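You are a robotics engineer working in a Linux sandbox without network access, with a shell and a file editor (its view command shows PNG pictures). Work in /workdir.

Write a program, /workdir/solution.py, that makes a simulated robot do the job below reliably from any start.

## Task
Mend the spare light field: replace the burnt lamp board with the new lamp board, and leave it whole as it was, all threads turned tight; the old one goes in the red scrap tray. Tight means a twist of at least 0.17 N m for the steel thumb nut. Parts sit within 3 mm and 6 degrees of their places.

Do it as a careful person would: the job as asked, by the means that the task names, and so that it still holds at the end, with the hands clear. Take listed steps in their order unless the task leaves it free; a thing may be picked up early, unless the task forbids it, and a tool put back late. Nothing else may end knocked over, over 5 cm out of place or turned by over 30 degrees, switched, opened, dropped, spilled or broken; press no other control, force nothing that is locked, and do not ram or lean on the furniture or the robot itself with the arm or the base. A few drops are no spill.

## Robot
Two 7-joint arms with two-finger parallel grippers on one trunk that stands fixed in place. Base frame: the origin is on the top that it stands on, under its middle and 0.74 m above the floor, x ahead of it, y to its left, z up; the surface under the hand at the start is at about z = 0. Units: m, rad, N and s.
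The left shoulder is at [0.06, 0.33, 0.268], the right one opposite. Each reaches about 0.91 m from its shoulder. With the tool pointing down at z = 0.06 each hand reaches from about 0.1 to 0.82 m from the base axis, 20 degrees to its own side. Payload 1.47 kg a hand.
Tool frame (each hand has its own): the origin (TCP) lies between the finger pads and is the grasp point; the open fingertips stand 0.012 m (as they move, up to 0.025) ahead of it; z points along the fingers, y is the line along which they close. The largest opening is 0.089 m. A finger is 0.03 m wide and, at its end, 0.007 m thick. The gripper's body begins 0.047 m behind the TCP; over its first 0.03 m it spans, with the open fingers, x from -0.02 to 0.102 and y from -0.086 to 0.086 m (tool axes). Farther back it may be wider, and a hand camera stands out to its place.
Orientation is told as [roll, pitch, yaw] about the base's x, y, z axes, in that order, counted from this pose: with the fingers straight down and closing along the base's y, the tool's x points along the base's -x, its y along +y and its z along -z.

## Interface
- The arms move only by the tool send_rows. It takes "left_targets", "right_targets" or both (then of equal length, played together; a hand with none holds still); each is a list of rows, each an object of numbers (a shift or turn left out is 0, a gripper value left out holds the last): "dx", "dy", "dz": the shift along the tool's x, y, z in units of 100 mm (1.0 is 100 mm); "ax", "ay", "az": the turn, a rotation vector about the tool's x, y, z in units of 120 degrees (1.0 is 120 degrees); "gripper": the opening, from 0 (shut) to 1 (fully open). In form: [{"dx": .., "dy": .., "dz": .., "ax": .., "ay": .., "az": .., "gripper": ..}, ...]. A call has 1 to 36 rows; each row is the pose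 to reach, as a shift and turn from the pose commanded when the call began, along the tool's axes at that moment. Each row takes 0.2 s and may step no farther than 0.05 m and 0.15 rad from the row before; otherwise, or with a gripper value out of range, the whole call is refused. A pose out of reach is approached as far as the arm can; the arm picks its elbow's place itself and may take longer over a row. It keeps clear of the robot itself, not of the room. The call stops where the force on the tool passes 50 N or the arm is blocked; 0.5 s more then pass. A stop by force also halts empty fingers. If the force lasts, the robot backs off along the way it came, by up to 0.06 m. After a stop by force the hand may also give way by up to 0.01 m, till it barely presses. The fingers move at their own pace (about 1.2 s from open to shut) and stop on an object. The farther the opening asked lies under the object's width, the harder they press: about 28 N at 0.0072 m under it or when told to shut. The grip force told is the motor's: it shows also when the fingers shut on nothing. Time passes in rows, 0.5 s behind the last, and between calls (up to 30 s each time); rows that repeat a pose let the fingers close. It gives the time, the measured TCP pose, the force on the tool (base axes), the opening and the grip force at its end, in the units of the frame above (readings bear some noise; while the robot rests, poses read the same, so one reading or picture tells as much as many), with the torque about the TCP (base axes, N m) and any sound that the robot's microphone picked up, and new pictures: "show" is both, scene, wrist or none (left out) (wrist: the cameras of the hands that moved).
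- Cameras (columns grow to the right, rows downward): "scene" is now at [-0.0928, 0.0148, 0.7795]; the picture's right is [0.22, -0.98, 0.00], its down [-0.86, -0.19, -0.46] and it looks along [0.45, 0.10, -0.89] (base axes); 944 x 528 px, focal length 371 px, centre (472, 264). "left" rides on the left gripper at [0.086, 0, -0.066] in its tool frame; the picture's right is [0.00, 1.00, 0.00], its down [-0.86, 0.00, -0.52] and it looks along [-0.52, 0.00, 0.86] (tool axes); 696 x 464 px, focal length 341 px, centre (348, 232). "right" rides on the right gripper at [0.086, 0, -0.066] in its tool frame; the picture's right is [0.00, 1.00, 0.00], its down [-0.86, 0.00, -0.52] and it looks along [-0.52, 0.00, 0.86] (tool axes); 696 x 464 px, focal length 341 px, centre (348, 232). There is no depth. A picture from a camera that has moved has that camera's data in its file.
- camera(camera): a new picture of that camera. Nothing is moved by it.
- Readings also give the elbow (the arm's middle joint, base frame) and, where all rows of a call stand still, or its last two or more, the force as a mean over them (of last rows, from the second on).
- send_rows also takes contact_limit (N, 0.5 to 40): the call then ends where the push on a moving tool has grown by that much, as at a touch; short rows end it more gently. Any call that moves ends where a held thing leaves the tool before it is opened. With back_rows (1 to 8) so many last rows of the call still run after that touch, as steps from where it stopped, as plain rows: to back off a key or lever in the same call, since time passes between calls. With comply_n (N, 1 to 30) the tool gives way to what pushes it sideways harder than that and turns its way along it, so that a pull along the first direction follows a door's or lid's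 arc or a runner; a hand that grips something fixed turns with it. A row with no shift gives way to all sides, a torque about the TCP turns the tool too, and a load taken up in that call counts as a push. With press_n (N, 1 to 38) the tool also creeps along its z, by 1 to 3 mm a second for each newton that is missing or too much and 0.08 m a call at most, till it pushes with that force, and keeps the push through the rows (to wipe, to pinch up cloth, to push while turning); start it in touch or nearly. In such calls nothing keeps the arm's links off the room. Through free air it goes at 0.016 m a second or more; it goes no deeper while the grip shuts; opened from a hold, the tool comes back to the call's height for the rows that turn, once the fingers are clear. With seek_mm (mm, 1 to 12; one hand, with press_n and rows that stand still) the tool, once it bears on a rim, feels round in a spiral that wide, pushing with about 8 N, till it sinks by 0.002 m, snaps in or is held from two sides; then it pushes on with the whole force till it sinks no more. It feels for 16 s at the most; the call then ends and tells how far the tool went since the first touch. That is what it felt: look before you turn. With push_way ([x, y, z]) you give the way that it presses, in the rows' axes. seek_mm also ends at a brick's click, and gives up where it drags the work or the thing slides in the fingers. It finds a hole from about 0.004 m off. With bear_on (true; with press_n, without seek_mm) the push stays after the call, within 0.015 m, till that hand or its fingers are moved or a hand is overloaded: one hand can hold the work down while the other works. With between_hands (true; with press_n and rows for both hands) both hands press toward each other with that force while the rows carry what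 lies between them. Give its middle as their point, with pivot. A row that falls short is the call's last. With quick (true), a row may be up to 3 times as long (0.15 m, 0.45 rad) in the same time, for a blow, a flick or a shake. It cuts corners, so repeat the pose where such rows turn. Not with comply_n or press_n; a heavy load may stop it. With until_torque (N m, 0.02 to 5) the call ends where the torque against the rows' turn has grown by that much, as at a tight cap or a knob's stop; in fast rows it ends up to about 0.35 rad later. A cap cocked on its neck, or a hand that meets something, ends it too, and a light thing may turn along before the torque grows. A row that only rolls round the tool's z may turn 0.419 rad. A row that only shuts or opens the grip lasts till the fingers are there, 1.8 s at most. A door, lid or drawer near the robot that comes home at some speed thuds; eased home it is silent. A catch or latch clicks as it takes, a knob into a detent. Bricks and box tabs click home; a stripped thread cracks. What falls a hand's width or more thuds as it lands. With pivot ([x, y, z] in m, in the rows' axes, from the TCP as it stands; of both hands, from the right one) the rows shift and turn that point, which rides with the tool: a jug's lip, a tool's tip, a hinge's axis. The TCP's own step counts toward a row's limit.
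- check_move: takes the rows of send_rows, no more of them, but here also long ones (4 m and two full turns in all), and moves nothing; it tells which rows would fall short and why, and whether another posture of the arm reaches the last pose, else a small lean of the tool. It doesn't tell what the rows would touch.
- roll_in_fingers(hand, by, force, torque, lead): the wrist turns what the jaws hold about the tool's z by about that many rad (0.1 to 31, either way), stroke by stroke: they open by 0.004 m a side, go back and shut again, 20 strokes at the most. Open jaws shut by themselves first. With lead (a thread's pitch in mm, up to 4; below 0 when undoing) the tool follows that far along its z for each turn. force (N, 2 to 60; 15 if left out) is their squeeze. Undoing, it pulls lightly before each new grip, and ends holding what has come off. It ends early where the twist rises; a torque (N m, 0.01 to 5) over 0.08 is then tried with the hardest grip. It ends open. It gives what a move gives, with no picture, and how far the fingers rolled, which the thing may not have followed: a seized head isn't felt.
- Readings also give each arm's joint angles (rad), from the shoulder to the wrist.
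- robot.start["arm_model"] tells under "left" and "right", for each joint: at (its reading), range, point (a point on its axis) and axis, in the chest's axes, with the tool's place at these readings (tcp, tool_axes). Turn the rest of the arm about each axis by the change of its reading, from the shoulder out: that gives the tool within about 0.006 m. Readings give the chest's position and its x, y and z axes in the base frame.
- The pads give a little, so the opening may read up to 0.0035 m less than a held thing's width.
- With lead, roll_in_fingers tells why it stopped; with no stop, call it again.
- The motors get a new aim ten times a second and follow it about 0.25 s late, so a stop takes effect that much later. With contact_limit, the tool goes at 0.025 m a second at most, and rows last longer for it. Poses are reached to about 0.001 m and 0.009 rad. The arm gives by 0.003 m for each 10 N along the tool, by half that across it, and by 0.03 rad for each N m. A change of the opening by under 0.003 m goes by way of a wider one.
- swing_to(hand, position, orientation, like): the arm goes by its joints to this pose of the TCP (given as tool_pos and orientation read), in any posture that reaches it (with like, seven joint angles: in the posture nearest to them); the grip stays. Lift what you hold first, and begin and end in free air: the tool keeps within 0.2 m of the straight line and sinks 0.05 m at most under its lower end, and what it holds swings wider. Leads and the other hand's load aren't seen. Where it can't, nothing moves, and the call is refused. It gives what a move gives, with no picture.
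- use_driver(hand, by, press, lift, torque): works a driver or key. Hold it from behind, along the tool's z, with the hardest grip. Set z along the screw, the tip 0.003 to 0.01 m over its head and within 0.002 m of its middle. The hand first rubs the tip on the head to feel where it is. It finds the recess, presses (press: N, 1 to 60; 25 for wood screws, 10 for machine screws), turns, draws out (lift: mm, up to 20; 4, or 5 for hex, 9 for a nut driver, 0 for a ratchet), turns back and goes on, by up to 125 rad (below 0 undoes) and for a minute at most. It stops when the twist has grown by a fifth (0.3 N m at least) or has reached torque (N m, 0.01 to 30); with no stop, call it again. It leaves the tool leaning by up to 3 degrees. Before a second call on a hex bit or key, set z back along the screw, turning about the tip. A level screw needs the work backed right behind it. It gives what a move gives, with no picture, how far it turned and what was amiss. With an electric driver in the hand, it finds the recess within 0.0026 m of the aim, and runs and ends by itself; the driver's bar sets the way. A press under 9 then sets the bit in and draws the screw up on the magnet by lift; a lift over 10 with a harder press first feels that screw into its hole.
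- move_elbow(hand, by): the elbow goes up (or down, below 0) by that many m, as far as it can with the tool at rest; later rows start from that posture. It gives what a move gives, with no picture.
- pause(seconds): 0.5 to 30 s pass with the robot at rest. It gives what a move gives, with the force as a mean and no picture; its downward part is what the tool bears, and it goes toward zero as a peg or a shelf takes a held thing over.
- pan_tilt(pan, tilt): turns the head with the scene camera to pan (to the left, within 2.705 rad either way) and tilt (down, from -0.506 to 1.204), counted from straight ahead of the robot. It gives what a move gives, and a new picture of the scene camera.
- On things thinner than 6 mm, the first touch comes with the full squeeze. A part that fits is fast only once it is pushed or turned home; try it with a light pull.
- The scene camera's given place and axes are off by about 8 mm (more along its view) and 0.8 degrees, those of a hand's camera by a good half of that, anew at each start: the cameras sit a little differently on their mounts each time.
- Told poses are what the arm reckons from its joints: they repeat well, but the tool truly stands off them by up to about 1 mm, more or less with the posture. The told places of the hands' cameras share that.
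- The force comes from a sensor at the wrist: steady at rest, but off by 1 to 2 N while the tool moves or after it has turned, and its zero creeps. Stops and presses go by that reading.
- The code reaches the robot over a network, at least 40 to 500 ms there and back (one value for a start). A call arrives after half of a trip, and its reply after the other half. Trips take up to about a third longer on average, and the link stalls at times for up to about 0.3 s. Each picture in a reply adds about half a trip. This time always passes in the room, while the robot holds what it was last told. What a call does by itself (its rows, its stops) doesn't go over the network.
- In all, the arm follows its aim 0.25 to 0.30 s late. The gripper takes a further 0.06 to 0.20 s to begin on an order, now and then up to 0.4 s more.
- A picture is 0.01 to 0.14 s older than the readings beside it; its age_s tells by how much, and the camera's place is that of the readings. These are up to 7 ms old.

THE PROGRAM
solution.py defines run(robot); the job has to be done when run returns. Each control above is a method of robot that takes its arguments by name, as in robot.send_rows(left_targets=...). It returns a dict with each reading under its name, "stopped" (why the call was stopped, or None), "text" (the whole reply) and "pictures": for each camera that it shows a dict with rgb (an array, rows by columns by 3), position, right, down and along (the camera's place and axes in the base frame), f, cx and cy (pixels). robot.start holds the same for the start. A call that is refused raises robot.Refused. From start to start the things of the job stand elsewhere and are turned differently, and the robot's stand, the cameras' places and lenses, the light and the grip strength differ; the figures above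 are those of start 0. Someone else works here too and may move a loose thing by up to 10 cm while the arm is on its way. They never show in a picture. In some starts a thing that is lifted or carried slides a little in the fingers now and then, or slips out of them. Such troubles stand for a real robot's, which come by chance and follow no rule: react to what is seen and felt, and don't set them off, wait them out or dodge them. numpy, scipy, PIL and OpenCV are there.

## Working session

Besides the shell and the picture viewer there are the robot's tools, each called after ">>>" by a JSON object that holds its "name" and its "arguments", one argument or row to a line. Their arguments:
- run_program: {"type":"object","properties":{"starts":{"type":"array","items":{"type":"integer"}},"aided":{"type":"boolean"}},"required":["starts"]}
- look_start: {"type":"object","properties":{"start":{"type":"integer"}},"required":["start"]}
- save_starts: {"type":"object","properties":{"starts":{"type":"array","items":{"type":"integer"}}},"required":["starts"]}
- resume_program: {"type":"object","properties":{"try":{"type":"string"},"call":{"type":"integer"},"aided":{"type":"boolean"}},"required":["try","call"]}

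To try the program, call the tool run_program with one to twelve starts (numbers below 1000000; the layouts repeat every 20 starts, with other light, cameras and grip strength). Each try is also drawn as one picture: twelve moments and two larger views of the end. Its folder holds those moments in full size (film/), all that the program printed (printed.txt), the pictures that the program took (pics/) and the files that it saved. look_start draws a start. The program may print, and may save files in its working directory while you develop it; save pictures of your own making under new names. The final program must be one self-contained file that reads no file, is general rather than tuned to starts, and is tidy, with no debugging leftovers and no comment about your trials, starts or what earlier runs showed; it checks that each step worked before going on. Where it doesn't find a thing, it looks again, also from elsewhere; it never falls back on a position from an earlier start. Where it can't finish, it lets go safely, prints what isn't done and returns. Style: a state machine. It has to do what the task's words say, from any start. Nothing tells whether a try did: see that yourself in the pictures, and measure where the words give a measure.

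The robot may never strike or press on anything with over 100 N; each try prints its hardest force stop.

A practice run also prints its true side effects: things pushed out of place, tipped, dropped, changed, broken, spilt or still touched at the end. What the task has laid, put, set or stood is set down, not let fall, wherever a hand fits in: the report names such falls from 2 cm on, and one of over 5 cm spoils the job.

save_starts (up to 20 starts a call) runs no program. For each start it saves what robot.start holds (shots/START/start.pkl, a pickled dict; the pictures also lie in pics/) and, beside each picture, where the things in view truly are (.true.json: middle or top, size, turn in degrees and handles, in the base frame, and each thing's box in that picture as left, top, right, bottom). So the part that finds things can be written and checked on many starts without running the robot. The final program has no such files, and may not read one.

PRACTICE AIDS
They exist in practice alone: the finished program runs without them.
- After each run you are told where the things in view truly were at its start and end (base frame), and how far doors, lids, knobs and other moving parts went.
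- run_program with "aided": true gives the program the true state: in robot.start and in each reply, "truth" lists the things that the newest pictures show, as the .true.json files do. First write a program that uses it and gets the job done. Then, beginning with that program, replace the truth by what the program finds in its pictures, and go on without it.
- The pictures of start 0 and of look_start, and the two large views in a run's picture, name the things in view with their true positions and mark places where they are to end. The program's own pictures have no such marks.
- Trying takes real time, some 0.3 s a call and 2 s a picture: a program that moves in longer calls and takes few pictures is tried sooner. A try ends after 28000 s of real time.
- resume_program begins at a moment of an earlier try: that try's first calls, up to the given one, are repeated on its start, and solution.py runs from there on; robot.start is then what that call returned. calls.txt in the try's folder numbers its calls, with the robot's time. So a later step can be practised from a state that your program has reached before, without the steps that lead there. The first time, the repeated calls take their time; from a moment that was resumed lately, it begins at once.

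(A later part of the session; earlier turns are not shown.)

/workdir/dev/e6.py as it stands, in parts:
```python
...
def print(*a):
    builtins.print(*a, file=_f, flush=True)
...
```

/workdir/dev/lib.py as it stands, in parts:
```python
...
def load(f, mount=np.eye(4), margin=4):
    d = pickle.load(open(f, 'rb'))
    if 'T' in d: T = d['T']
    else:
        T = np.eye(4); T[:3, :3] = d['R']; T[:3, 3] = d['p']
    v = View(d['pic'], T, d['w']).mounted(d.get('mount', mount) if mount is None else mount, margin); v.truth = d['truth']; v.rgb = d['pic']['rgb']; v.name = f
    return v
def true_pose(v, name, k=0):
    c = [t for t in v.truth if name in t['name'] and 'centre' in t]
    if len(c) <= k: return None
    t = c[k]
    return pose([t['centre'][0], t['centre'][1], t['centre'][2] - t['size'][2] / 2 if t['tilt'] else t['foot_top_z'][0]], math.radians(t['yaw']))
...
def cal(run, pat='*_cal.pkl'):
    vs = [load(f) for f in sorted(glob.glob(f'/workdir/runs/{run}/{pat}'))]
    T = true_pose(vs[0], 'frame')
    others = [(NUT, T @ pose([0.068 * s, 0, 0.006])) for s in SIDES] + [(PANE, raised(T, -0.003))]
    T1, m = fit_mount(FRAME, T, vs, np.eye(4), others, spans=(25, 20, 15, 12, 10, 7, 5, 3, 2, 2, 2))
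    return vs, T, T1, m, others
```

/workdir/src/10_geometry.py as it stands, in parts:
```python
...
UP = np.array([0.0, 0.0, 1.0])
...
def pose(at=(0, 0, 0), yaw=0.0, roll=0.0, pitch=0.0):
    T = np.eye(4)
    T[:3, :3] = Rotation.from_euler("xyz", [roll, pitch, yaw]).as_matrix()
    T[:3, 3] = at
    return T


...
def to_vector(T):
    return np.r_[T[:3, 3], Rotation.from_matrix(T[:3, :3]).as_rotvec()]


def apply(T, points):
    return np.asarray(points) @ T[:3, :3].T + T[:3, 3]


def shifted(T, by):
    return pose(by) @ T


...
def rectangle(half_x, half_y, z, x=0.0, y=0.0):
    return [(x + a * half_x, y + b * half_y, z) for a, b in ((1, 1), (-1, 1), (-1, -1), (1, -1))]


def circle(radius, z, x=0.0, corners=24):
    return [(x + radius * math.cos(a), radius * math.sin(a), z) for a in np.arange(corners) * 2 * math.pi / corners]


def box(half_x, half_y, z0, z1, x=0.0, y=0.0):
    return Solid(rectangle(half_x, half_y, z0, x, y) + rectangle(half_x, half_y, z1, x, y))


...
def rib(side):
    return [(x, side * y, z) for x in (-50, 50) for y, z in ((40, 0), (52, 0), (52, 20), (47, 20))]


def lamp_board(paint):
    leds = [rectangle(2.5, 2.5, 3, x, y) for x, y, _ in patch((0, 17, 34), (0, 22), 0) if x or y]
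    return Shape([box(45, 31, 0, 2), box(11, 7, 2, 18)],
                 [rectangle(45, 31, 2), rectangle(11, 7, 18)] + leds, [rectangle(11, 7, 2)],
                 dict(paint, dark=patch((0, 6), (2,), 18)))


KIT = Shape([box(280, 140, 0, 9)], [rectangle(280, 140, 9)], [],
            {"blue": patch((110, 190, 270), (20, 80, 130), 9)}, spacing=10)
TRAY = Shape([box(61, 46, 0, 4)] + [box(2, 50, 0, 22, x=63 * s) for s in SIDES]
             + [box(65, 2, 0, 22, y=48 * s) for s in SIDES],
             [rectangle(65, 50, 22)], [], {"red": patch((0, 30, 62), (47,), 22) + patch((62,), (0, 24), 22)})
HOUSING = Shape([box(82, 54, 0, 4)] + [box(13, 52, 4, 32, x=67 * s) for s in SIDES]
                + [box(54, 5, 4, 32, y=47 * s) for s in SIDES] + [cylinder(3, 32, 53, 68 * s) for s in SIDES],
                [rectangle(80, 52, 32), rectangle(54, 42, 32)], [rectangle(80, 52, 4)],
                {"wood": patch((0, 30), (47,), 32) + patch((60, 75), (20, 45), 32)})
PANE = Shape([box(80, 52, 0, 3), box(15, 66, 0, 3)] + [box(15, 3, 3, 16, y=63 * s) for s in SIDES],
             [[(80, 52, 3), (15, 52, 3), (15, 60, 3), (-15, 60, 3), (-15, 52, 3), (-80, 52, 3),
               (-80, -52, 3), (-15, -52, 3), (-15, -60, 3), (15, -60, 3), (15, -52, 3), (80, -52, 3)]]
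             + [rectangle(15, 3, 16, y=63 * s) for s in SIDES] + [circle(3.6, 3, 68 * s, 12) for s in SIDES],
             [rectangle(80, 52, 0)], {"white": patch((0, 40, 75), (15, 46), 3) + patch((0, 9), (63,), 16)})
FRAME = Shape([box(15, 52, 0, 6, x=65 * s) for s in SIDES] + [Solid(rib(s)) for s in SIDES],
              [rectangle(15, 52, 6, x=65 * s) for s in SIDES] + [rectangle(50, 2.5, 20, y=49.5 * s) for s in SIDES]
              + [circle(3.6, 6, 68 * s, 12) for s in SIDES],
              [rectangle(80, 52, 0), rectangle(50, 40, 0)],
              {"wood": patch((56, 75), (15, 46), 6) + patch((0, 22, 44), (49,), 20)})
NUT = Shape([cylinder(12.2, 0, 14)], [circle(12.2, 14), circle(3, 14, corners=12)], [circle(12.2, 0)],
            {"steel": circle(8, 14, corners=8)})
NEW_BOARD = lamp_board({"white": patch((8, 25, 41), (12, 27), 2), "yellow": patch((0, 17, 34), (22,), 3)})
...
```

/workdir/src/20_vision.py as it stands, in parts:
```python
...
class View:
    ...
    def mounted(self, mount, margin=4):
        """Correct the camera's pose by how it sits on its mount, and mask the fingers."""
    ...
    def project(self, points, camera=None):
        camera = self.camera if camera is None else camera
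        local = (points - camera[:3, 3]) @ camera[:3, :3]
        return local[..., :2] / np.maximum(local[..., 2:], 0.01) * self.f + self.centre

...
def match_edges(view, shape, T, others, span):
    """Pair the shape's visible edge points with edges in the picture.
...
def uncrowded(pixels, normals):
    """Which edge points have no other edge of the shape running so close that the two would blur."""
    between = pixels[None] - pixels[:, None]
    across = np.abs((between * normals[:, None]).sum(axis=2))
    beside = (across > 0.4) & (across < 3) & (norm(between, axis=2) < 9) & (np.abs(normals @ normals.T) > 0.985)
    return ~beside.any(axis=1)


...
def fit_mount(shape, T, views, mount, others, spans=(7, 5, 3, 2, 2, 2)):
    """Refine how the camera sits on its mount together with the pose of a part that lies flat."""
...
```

View /workdir/pics/a.png

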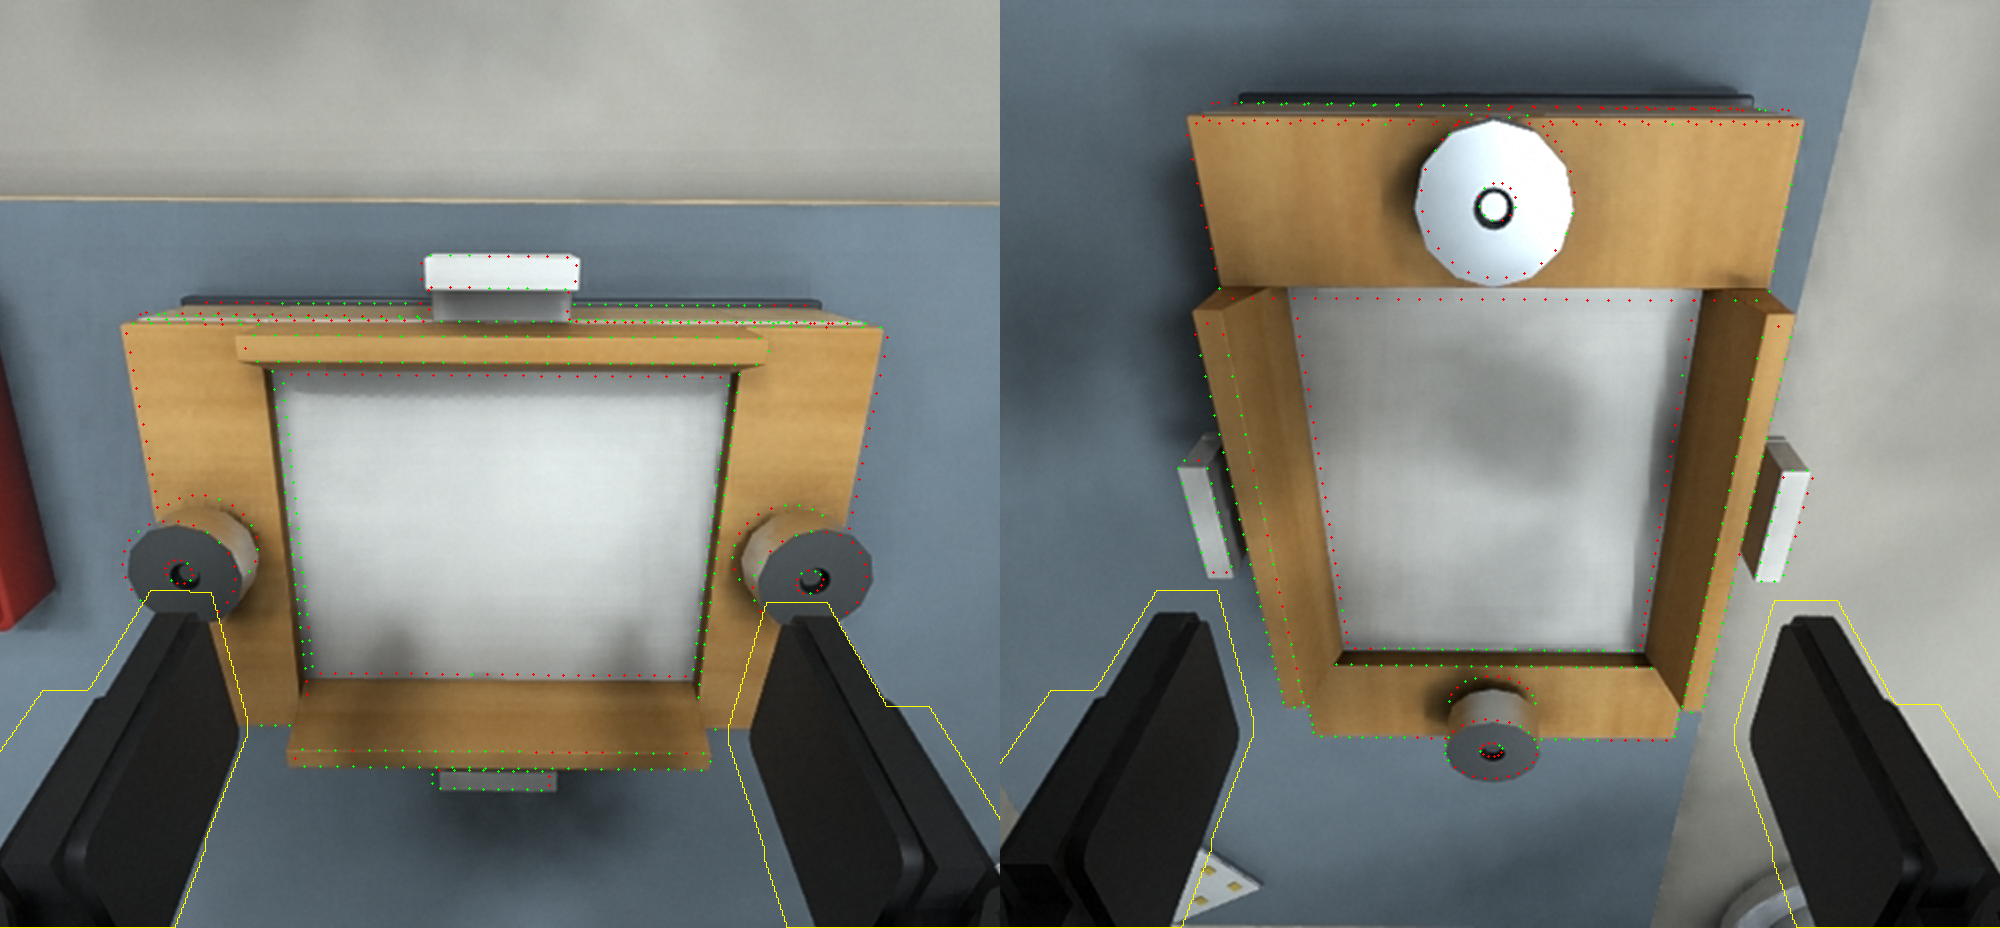

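```bash
cd /workdir && python3 - <<'EOF'
s=open('src/10_geometry.py').read()
s=s.replace("for x in (-50, 50) for y, z in ((40, 0)","for x in (-52, 52) for y, z in ((41, 0)")
s=s.replace("box(15, 52, 0, 6, x=65 * s)","box(14, 52, 0, 6, x=66 * s)").replace("rectangle(15, 52, 6, x=65 * s)","rectangle(14, 52, 6, x=66 * s)").replace("rectangle(50, 2.5, 20","rectangle(52, 2.5, 20").replace("rectangle(50, 40, 0)","rectangle(52, 41, 0)")
open('src/10_geometry.py','w').write(s)
EOF
cat > dev/t2.py <<'EOF'
exec(open('/workdir/dev/lib.py').read())
rng=np.random.default_rng(0)
def support(shape,T,v,others):
    i,p,n,o=match_edges(v,shape,T,others,2); return np.sum(np.exp(-np.nan_to_num(o,nan=9)**2))/max(len(o),20)
def multi(shape,T,v,others,s=0.003,n=12):
    c=[fit(shape,shifted(T,rng.normal(0,s,3)*(k>0)),[v],[.01,.01,.01,.02,.02,.03],others) for k in range(n)]
    return max(c,key=lambda A:support(shape,A,v,others))
def cal2(run):
    vs,T,T1,m,others=cal(run)
    for it in range(2):
        A=[];b=[]
        for v in vs:
            v.mounted(m); P=multi(FRAME,T,v,[])
            A.append(np.c_[np.eye(3)[:,:2],-v.camera[:3,:3]]); b.append(P[:3,3]-T[:3,3])
        x=np.linalg.lstsq(np.vstack(A),np.concatenate(b),rcond=None)[0]
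        m=m@pose(x[2:]); 
        if it==0: m[:3,:3]=np.eye(3)
        T1,m=fit_mount(FRAME,shifted(T,[x[0],x[1],0]),vs,m,others)
    for v in vs: v.mounted(m)
    return vs,T,T1,m,others
if __name__=='__main__':
  M={}
  for run in ['005_start0'] + [f'006_start{s}' for s in (1,2,3,5,6,7,10,14)]:
    vs, T, T1, m, others = cal2(run); M[int(run.split('start')[1])]=m
    res=[]
    for v in vs:
        i,p,n,o = match_edges(v, FRAME, T1, others, 2)
        res.append('%.2f/%.2f'%(np.mean(np.abs(o)<1), np.nanmedian(np.abs(o))))
    print(run, to_vector(inv(T)@T1)*1000, to_vector(m)*1000, res)
  pickle.dump(M,open('/workdir/dev/mounts.pkl','wb'))
EOF
python3 dev/t2.py
cat > dev/t3.py <<'EOF'
__name__='x'; exec(open('/workdir/dev/t2.py').read())
M=pickle.load(open('/workdir/dev/mounts.pkl','rb'))
def views(*pats):
    out=[]
    for p in pats:
        for f in sorted(glob.glob('/workdir/runs/'+p)):
            s=int(f.split('start')[1].split('/')[0])
            if s in M: out.append(load(f,M[s]))
    return out
def dims(shape,name,vs,span=4,hold=None,free=0.002):
    rows={}
    for v in vs:
      for k in range(2):
        T=true_pose(v,name,k)
        if T is None: continue
        P=fit(shape,T,[v],[free,free,0.0002,.002,.002,.03],spans=(5,3,2,2))
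        i,p,n,o=match_edges(v,shape,P,[],span)
        keep=np.isfinite(o)&uncrowded(p,n) if len(i) else []
        for j,q,nn,oo in zip(i[keep],p[keep],n[keep],o[keep]):
            X=shape.points[j]; t=shape.tangents[j]
            if abs(t[0])>.9999: key=('y',round(abs(X[1])*1000,1),round(X[2]*1000,1)); d=np.array([0,np.sign(X[1]),0])
            elif abs(t[1])>.9999: key=('x',round(abs(X[0])*1000,1),round(X[2]*1000,1)); d=np.array([np.sign(X[0]),0,0])
            else:
                d=np.cross(t,UP); c=np.array([0.068*np.sign(X[0]) if abs(X[0])>.05 else 0,0]); key=('r',round(norm(X[:2]-c)*1000,1),round(X[2]*1000,1))
            J=[(v.project(apply(P,X+e*1e-4))-q)@nn/0.1 for e in (d,UP)]
            rows.setdefault(key,[]).append(J+[oo])
    print(name,len(vs))
    for key,r in sorted(rows.items()):
        r=np.array(r); x=np.array([np.median(r[:,2]/r[:,0]),0])
        for it in range(10):
            w=1/(1+((r[:,:2]@x-r[:,2])/0.3)**2); x=np.linalg.solve(r[:,:2].T*w@r[:,:2]+np.eye(2)*0.3,r[:,:2].T@(w*r[:,2]))
        print('  ',key[0],float(key[1]),float(key[2]),'->',np.array(key[1:])+x,len(r),round(np.median(np.abs(r[:,:2]@x-r[:,2])),2))
dims(FRAME,'frame',views('*/*_cal.pkl','*/*frame_on.pkl','*/*frame_off.pkl','*/*frame_pre.pkl'))
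dims(PANE,'pane',views('*/*pane_on.pkl','*/*pane_off.pkl','*/*pane_pre.pkl','*/*pane_grip.pkl'))
dims(HOUSING,'housing',views('*/*burnt_in*.pkl','*/*empty*.pkl'),span=6)
dims(NUT,'nut',views('*/*nuts.pkl','*/*_cal.pkl','*/*pane_held.pkl'))
dims(NEW_BOARD,'new',views('006_start[1357]/*board.pkl'))
dims(TRAY,'red scrap',views('*/*high.pkl','*/*tray.pkl','*/*pane_off.pkl'))
dims(KIT,'kit',views('*/*high.pkl'))
EOF
python3 dev/t3.py
```

```text
005_start0 [-1.26  0.27  0.   -0.49  0.4  10.53] [ -1.03  -1.79  -2.14  -0.72   5.07 -16.4 ] ['0.66/0.55', '0.79/0.35', '0.75/0.47', '0.72/0.36', '0.80/0.36']
006_start1 [ -0.08  -0.64   0.    -0.52   0.45 -17.09] [-0.35 -0.64  4.55  2.87  3.46 18.99] ['0.77/0.43', '0.91/0.26', '0.83/0.40', '0.75/0.36', '0.82/0.40']
006_start2 [ 0.5  -0.69  0.   -0.34  0.87 -9.04] [-2.69  2.63 -3.78 -6.91 -0.79  6.91] ['0.78/0.32', '0.77/0.33', '0.82/0.47', '0.77/0.37', '0.77/0.34']
006_start3 [-0.43  0.26  0.    0.51 -0.03  5.97] [ 0.71  0.86 -1.53 -6.57 -3.67  6.32] ['0.77/0.42', '0.74/0.39', '0.68/0.51', '0.70/0.53', '0.78/0.56']
006_start5 [-0.04  0.75  0.    0.64 -0.88  4.67] [  1.43   0.32 -10.11  -1.36  -4.38  -4.53] ['0.77/0.53', '0.75/0.42', '0.77/0.47', '0.82/0.46', '0.77/0.36']
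006_start6 [-0.56 -1.03  0.    0.03 -0.45 -5.15] [-0.31  0.14  9.73 -2.28 -3.85  3.49] ['0.71/0.42', '0.75/0.32', '0.82/0.43', '0.70/0.50', '0.80/0.36']
006_start7 [-0.65 -0.51 -0.   -0.21 -0.26 -1.92] [ 7.79  0.5   2.11 -2.28 -1.12 -0.09] ['0.67/0.43', '0.69/0.41', '0.71/0.46', '0.65/0.58', '0.76/0.41']
006_start10 [-0.19 -0.53 -0.    1.25  0.09 -4.43] [-1.09 -2.54 -0.13  2.9   3.28 -3.39] ['0.76/0.44', '0.72/0.37', '0.82/0.39', '0.73/0.41', '0.78/0.45']
006_start14 [ 0.07  0.23 -0.   -0.72 -0.14 -3.14] [-1.75  3.19  8.12 -6.31 -1.05 -3.76] ['0.66/0.44', '0.68/0.35', '0.77/0.44', '0.66/0.50', '0.76/0.48']
frame 63
   r 3.5 6.0 -> [3.66 5.91] 882 1.09
   x 52.0 0.0 -> [52.33 -0.66] 1509 0.34
   x 52.0 6.0 -> [51.16  5.88] 2323 0.61
   x 52.0 20.0 -> [51.48 19.7 ] 215 0.83
   x 80.0 0.0 -> [79.97  0.23] 312 0.13
   x 80.0 6.0 -> [80.01  6.03] 2076 0.35
   y 41.0 0.0 -> [41.16  0.23] 3193 0.13
   y 47.0 20.0 -> [47.03 19.99] 3068 0.18
   y 52.0 0.0 -> [51.97  0.51] 586 0.38
   y 52.0 6.0 -> [51.93  5.88] 823 0.13
   y 52.0 20.0 -> [52.01 19.89] 3176 0.17
pane 12
   r 3.5 3.0 -> [3.69 2.94] 179 0.18
   x 15.0 3.0 -> [15.05  2.68] 61 0.15
   x 15.0 16.0 -> [15.   15.87] 58 0.1
   x 80.0 0.0 -> [79.52 -0.  ] 31 0.77
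   x 80.0 3.0 -> [79.96  3.23] 365 0.09
   y 52.0 0.0 -> [51.93  0.  ] 16 0.25
   y 52.0 3.0 -> [51.9   2.98] 450 0.1
   y 60.0 3.0 -> [60.31  2.74] 114 0.75
   y 60.0 16.0 -> [59.93 16.22] 113 0.14
   y 66.0 16.0 -> [65.97 16.06] 112 0.1
housing 11
   x 54.0 32.0 -> [54.02 32.02] 355 0.11
   x 80.0 4.0 -> [79.91  3.59] 130 0.48
   x 80.0 32.0 -> [80.   32.03] 427 0.13
   y 42.0 32.0 -> [42.94 32.21] 437 0.18
   y 52.0 4.0 -> [51.85  3.87] 88 0.14
   y 52.0 32.0 -> [52.02 31.89] 643 0.13
nut 55
   r 2.9 14.0 -> [ 3.14 13.88] 1072 0.29
   r 12.1 0.0 -> [11.98  0.08] 931 0.96
   r 12.1 14.0 -> [12.22 14.02] 1839 0.23
new 24
   x 2.5 3.0 -> [2.57 3.29] 96 0.27
   x 11.0 2.0 -> [10.39  2.3 ] 48 0.4
   x 11.0 18.0 -> [10.84 18.12] 191 0.24
   x 14.5 3.0 -> [14.65  3.26] 45 1.2
   x 19.5 3.0 -> [17.53  3.21] 96 0.24
   x 31.5 3.0 -> [33.47  2.98] 106 0.28
   x 36.5 3.0 -> [38.43  3.9 ] 102 0.21
   x 45.0 2.0 -> [45.1   2.15] 698 0.19
   y 2.5 3.0 -> [2.48 3.72] 168 0.23
   y 7.0 2.0 -> [6.7  2.16] 45 0.2
   y 7.0 18.0 -> [ 6.85 17.7 ] 288 0.23
   y 19.5 3.0 -> [19.36  4.27] 210 0.22
   y 24.5 3.0 -> [24.43  4.05] 195 0.19
   y 31.0 2.0 -> [31.39  0.44] 893 0.19
red scrap 26
   x 65.0 22.0 -> [64.9  21.88] 1002 0.18
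   y 50.0 22.0 -> [49.94 21.97] 1476 0.26
kit 21
   x 280.0 9.0 -> [279.75   8.83] 556 0.4
   y 140.0 9.0 -> [140.48   8.03] 2047 0.22
```

```bash
cd /workdir && python3 - <<'EOF'
s=open('src/10_geometry.py').read()
s=s.replace("for x in (-52, 52) for y","for x in (-51, 51) for y")
s=s.replace("box(14, 52, 0, 6, x=66 * s)","box(14.5, 52, 0, 6, x=65.5 * s)").replace("rectangle(14, 52, 6, x=66 * s)","rectangle(14.5, 52, 6, x=65.5 * s)").replace("rectangle(52, 2.5, 20","rectangle(51, 2.5, 20").replace("rectangle(52, 41, 0)","rectangle(51, 41, 0)")
s=s.replace("circle(3.6,","circle(3.85,").replace("(0, 17, 34)","(0, 18, 36)").replace("rectangle(2.5, 2.5, 3,","rectangle(2.5, 2.5, 4,").replace("rectangle(54, 42, 32)","rectangle(54, 43, 32)").replace("box(54, 5, 4, 32, y=47 * s)","box(54, 4.5, 4, 32, y=47.5 * s)").replace("circle(3, 14,","circle(3.25, 14,")
s=s.replace("rectangle(45, 31, 2)","rectangle(45, 31, 3)").replace("box(45, 31, 0, 2), box(11, 7, 2, 18)","box(45, 31, 0, 3), box(11, 7, 3, 18)").replace("[rectangle(11, 7, 2)]","[rectangle(11, 7, 3), rectangle(45, 31, 0)]")
open('src/10_geometry.py','w').write(s)
s=open('dev/t3.py').read()
s=s[:s.index("dims(FRAME")]
open('dev/t3.py','w').write(s)
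EOF
python3 dev/t2.py | cut -c1-170; cat dev/t3.py - > /tmp/t.py <<'EOF'
dims(FRAME,'frame',views('*/*_cal.pkl','*/*frame_on.pkl','*/*frame_off.pkl','*/*frame_pre.pkl'),span=2)
dims(NEW_BOARD,'new',views('006_start[1357]/*board.pkl'),span=2)
# seat profile: edge positions across the seat in the housing frame at two assumed heights
v=views('005*/32_empty3.pkl')[0]; T=fit(HOUSING,true_pose(v,'housing'),[v],[.002,.002,.0002,.002,.002,.03])
v2=views('005*/31_empty2.pkl')[0]; T2=fit(HOUSING,true_pose(v2,'housing'),[v2],[.002,.002,.0002,.002,.002,.03])
for v,T in ((v,T),(v2,T2)):
  eye=apply(inv(T),v.camera[:3,3]); print('eye',eye*1000)
  for ax in (0,1):
    for sg in (-1,1):
        s=np.arange(20,58,0.1); P=np.zeros((len(s),3)); P[:,ax]=s*sg*MM; P[:,2]=0.008
        pr=cv2.remap(v.image,v.project(apply(T,P))[None].astype(np.float32),None,cv2.INTER_CUBIC)[0].mean(axis=1); g=np.gradient(pr)
        print(ax,sg,[(round(float(s[i]),1),round(float(g[i]),1)) for i in range(1,len(s)-1) if abs(g[i])>max(abs(g[i-1]),abs(g[i+1]),0.7)])
EOF
python3 /tmp/t.py
```

```text
005_start0 [-1.15  0.28  0.   -0.31  1.15 10.74] [ -0.73  -1.7   -2.02  -0.28   3.24 -16.78] ['0.89/0.35', '0.96/0.29', '0.92/0.41', '0.97/0.32', '0.95/0.34']
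006_start1 [ -0.03  -0.64   0.    -0.16   0.38 -18.19] [-0.29 -0.72  4.61  2.53  3.51 19.8 ] ['1.00/0.28', '1.00/0.34', '0.87/0.43', '0.98/0.29', '0.98/0.32']
006_start2 [ 0.54 -0.68 -0.   -0.61  1.94 -8.74] [-2.69  2.9  -3.69 -5.26 -0.76  6.14] ['0.99/0.26', '0.97/0.20', '0.94/0.37', '0.98/0.26', '0.99/0.32']
006_start3 [-0.85  0.29 -0.    0.54 -0.01  8.42] [ 1.58  1.22 -1.5  -3.75 -9.97  2.85] ['0.96/0.28', '0.94/0.33', '0.84/0.51', '0.89/0.45', '0.89/0.39']
006_start5 [ 0.41  0.77 -0.    0.73  0.24  5.03] [ 1.51  0.62 -9.97  0.49 -4.85 -5.06] ['0.91/0.34', '0.82/0.47', '0.86/0.28', '0.93/0.43', '0.96/0.35']
006_start6 [-0.53 -1.02  0.    0.32 -0.41 -4.8 ] [-0.32  0.25  9.77 -1.47 -3.87  3.14] ['0.97/0.30', '0.98/0.29', '0.96/0.41', '0.95/0.38', '0.97/0.31']
006_start7 [-0.62 -0.49 -0.   -0.12 -0.16 -2.01] [ 7.9   0.64  2.19 -1.3  -1.85 -0.15] ['0.94/0.30', '0.94/0.38', '0.84/0.47', '0.91/0.47', '0.92/0.29']
006_start10 [-0.18 -0.52 -0.    1.38  0.52 -3.97] [-1.09 -2.26 -0.06  4.82  3.29 -3.99] ['1.00/0.30', '0.98/0.29', '0.95/0.34', '0.96/0.37', '0.97/0.24']
006_start14 [ 0.06  0.24 -0.   -0.77 -0.28 -3.28] [-1.73  3.33  8.17 -5.39 -1.06 -3.66] ['0.91/0.37', '0.92/0.30', '0.93/0.38', '0.92/0.40', '0.90/0.34']
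frame 63
   r 3.7 6.0 -> [3.66 6.02] 689 0.67
   x 51.0 0.0 -> [51.12  0.35] 1512 0.12
   x 51.0 6.0 -> [51.03  5.79] 2403 0.17
   x 51.0 20.0 -> [50.91 19.86] 231 0.16
   x 80.0 0.0 -> [79.97  0.42] 311 0.14
   x 80.0 6.0 -> [80.    5.95] 2012 0.11
   y 41.0 0.0 -> [41.14  0.2 ] 3216 0.13
   y 47.0 20.0 -> [47.01 19.98] 3045 0.17
   y 52.0 0.0 -> [51.79 -0.29] 570 0.33
   y 52.0 6.0 -> [51.93  5.86] 844 0.14
   y 52.0 20.0 -> [51.98 19.85] 3171 0.16
new 24
   x 2.5 4.0 -> [2.61 4.1 ] 96 0.28
   x 11.0 3.0 -> [10.22  3.35] 48 0.15
   x 11.0 18.0 -> [10.85 17.96] 185 0.16
   x 15.5 4.0 -> [14.75  3.84] 24 0.6
   x 20.5 4.0 -> [20.07  3.93] 6 0.36
   x 33.5 4.0 -> [33.31  3.97] 123 0.22
   x 38.5 4.0 -> [38.48  4.17] 123 0.18
   x 45.0 3.0 -> [44.98  2.85] 503 0.15
   y 2.5 4.0 -> [2.43 4.45] 168 0.21
   y 7.0 3.0 -> [6.76 3.15] 45 0.11
   y 7.0 18.0 -> [ 6.89 17.22] 288 0.19
   y 19.5 4.0 -> [19.32  4.79] 214 0.22
   y 24.5 4.0 -> [24.4  4.5] 195 0.15
   y 31.0 3.0 -> [31.37  0.82] 891 0.18
eye [ 87.31  -0.08 143.3 ]
0 -1 [(50.6, 2.3), (51.3, 5.0), (51.6, 4.8), (52.1, 4.6), (52.8, 1.3), (57.6, -4.8)]
0 1 [(42.1, 4.1), (42.6, 10.1), (43.3, 1.8), (43.8, 1.5), (44.1, 1.6), (45.5, -1.8), (46.1, 1.4), (51.9, 0.8), (52.9, -7.6), (53.8, 21.3), (54.5, 1.3), (54.8, -1.9)]
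1 -1 [(27.7, -0.9), (28.2, -1.5), (28.6, -1.8), (29.1, -1.3), (29.6, -0.9), (30.0, -0.7), (31.0, 0.9), (31.4, 1.5), (32.0, 2.6), (32.4, 6.1), (32.8, 5.8), (33.3, 1.7), (35.2, -1.1), (37.6, -8.8), (38.0, -5.4), (38.5, -0.9), (42.8, 1.3), (43.0, 1.3), (45.1, 0.8), (45.6, 1.2), (46.1, 1.3), (46.5, 1.2), (47.0, 0.8), (52.2, 10.2), (52.6, 8.4), (53.1, 1.7)]
1 1 [(31.4, 6.8), (32.3, 3.8), (32.8, 6.4), (33.2, 5.2), (33.7, 1.0), (34.2, -1.1), (34.8, -4.0), (35.1, -3.7), (35.6, -0.9), (37.1, -3.6), (37.6, -8.9), (38.0, -9.5), (38.8, 0.7), (39.3, 1.4), (39.9, 0.9), (42.8, 2.9), (43.1, 3.8), (52.2, 2.2)]
eye [  1.41 -88.58 144.04]
0 -1 [(43.4, -0.7), (43.8, -0.7), (47.2, 9.0), (47.5, 8.4), (48.1, 2.8), (49.6, 1.4), (52.0, -5.2), (52.4, -11.3), (52.8, -10.6), (53.3, -4.8), (54.1, 2.0), (54.8, 0.8), (57.1, 0.9), (57.6, 0.7)]
0 1 [(43.3, -0.8), (45.5, 1.7), (47.2, 8.2), (47.5, 7.6), (49.7, 0.9), (51.4, -0.8), (51.9, -5.6), (52.4, -9.7), (52.8, -8.4), (53.7, 1.2), (54.2, 1.8), (54.6, 1.0), (57.1, 1.2), (57.6, 1.2)]
1 -1 [(28.0, 0.8), (28.5, 5.2), (28.9, 6.7), (30.1, -1.2), (32.3, -6.5), (33.2, 10.8), (33.4, 11.6), (33.9, 1.7), (34.3, -1.1), (43.2, 1.0), (44.3, -4.4), (47.7, -0.9), (51.0, 1.3), (52.1, -8.5), (52.9, 4.4), (53.6, -3.8), (54.4, 0.8), (55.2, 3.8), (57.1, 0.9)]
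1 1 [(30.6, 1.3), (31.2, 4.2), (31.5, 4.2), (31.8, 4.9), (32.5, 1.9), (35.4, 1.3), (36.1, 5.2), (36.7, 5.8), (37.4, 2.5), (38.9, -1.2), (39.7, -3.3), (39.9, -3.0), (40.2, -2.9), (41.1, -1.2), (41.9, -4.3), (42.5, -7.1), (43.2, -4.2)]
```

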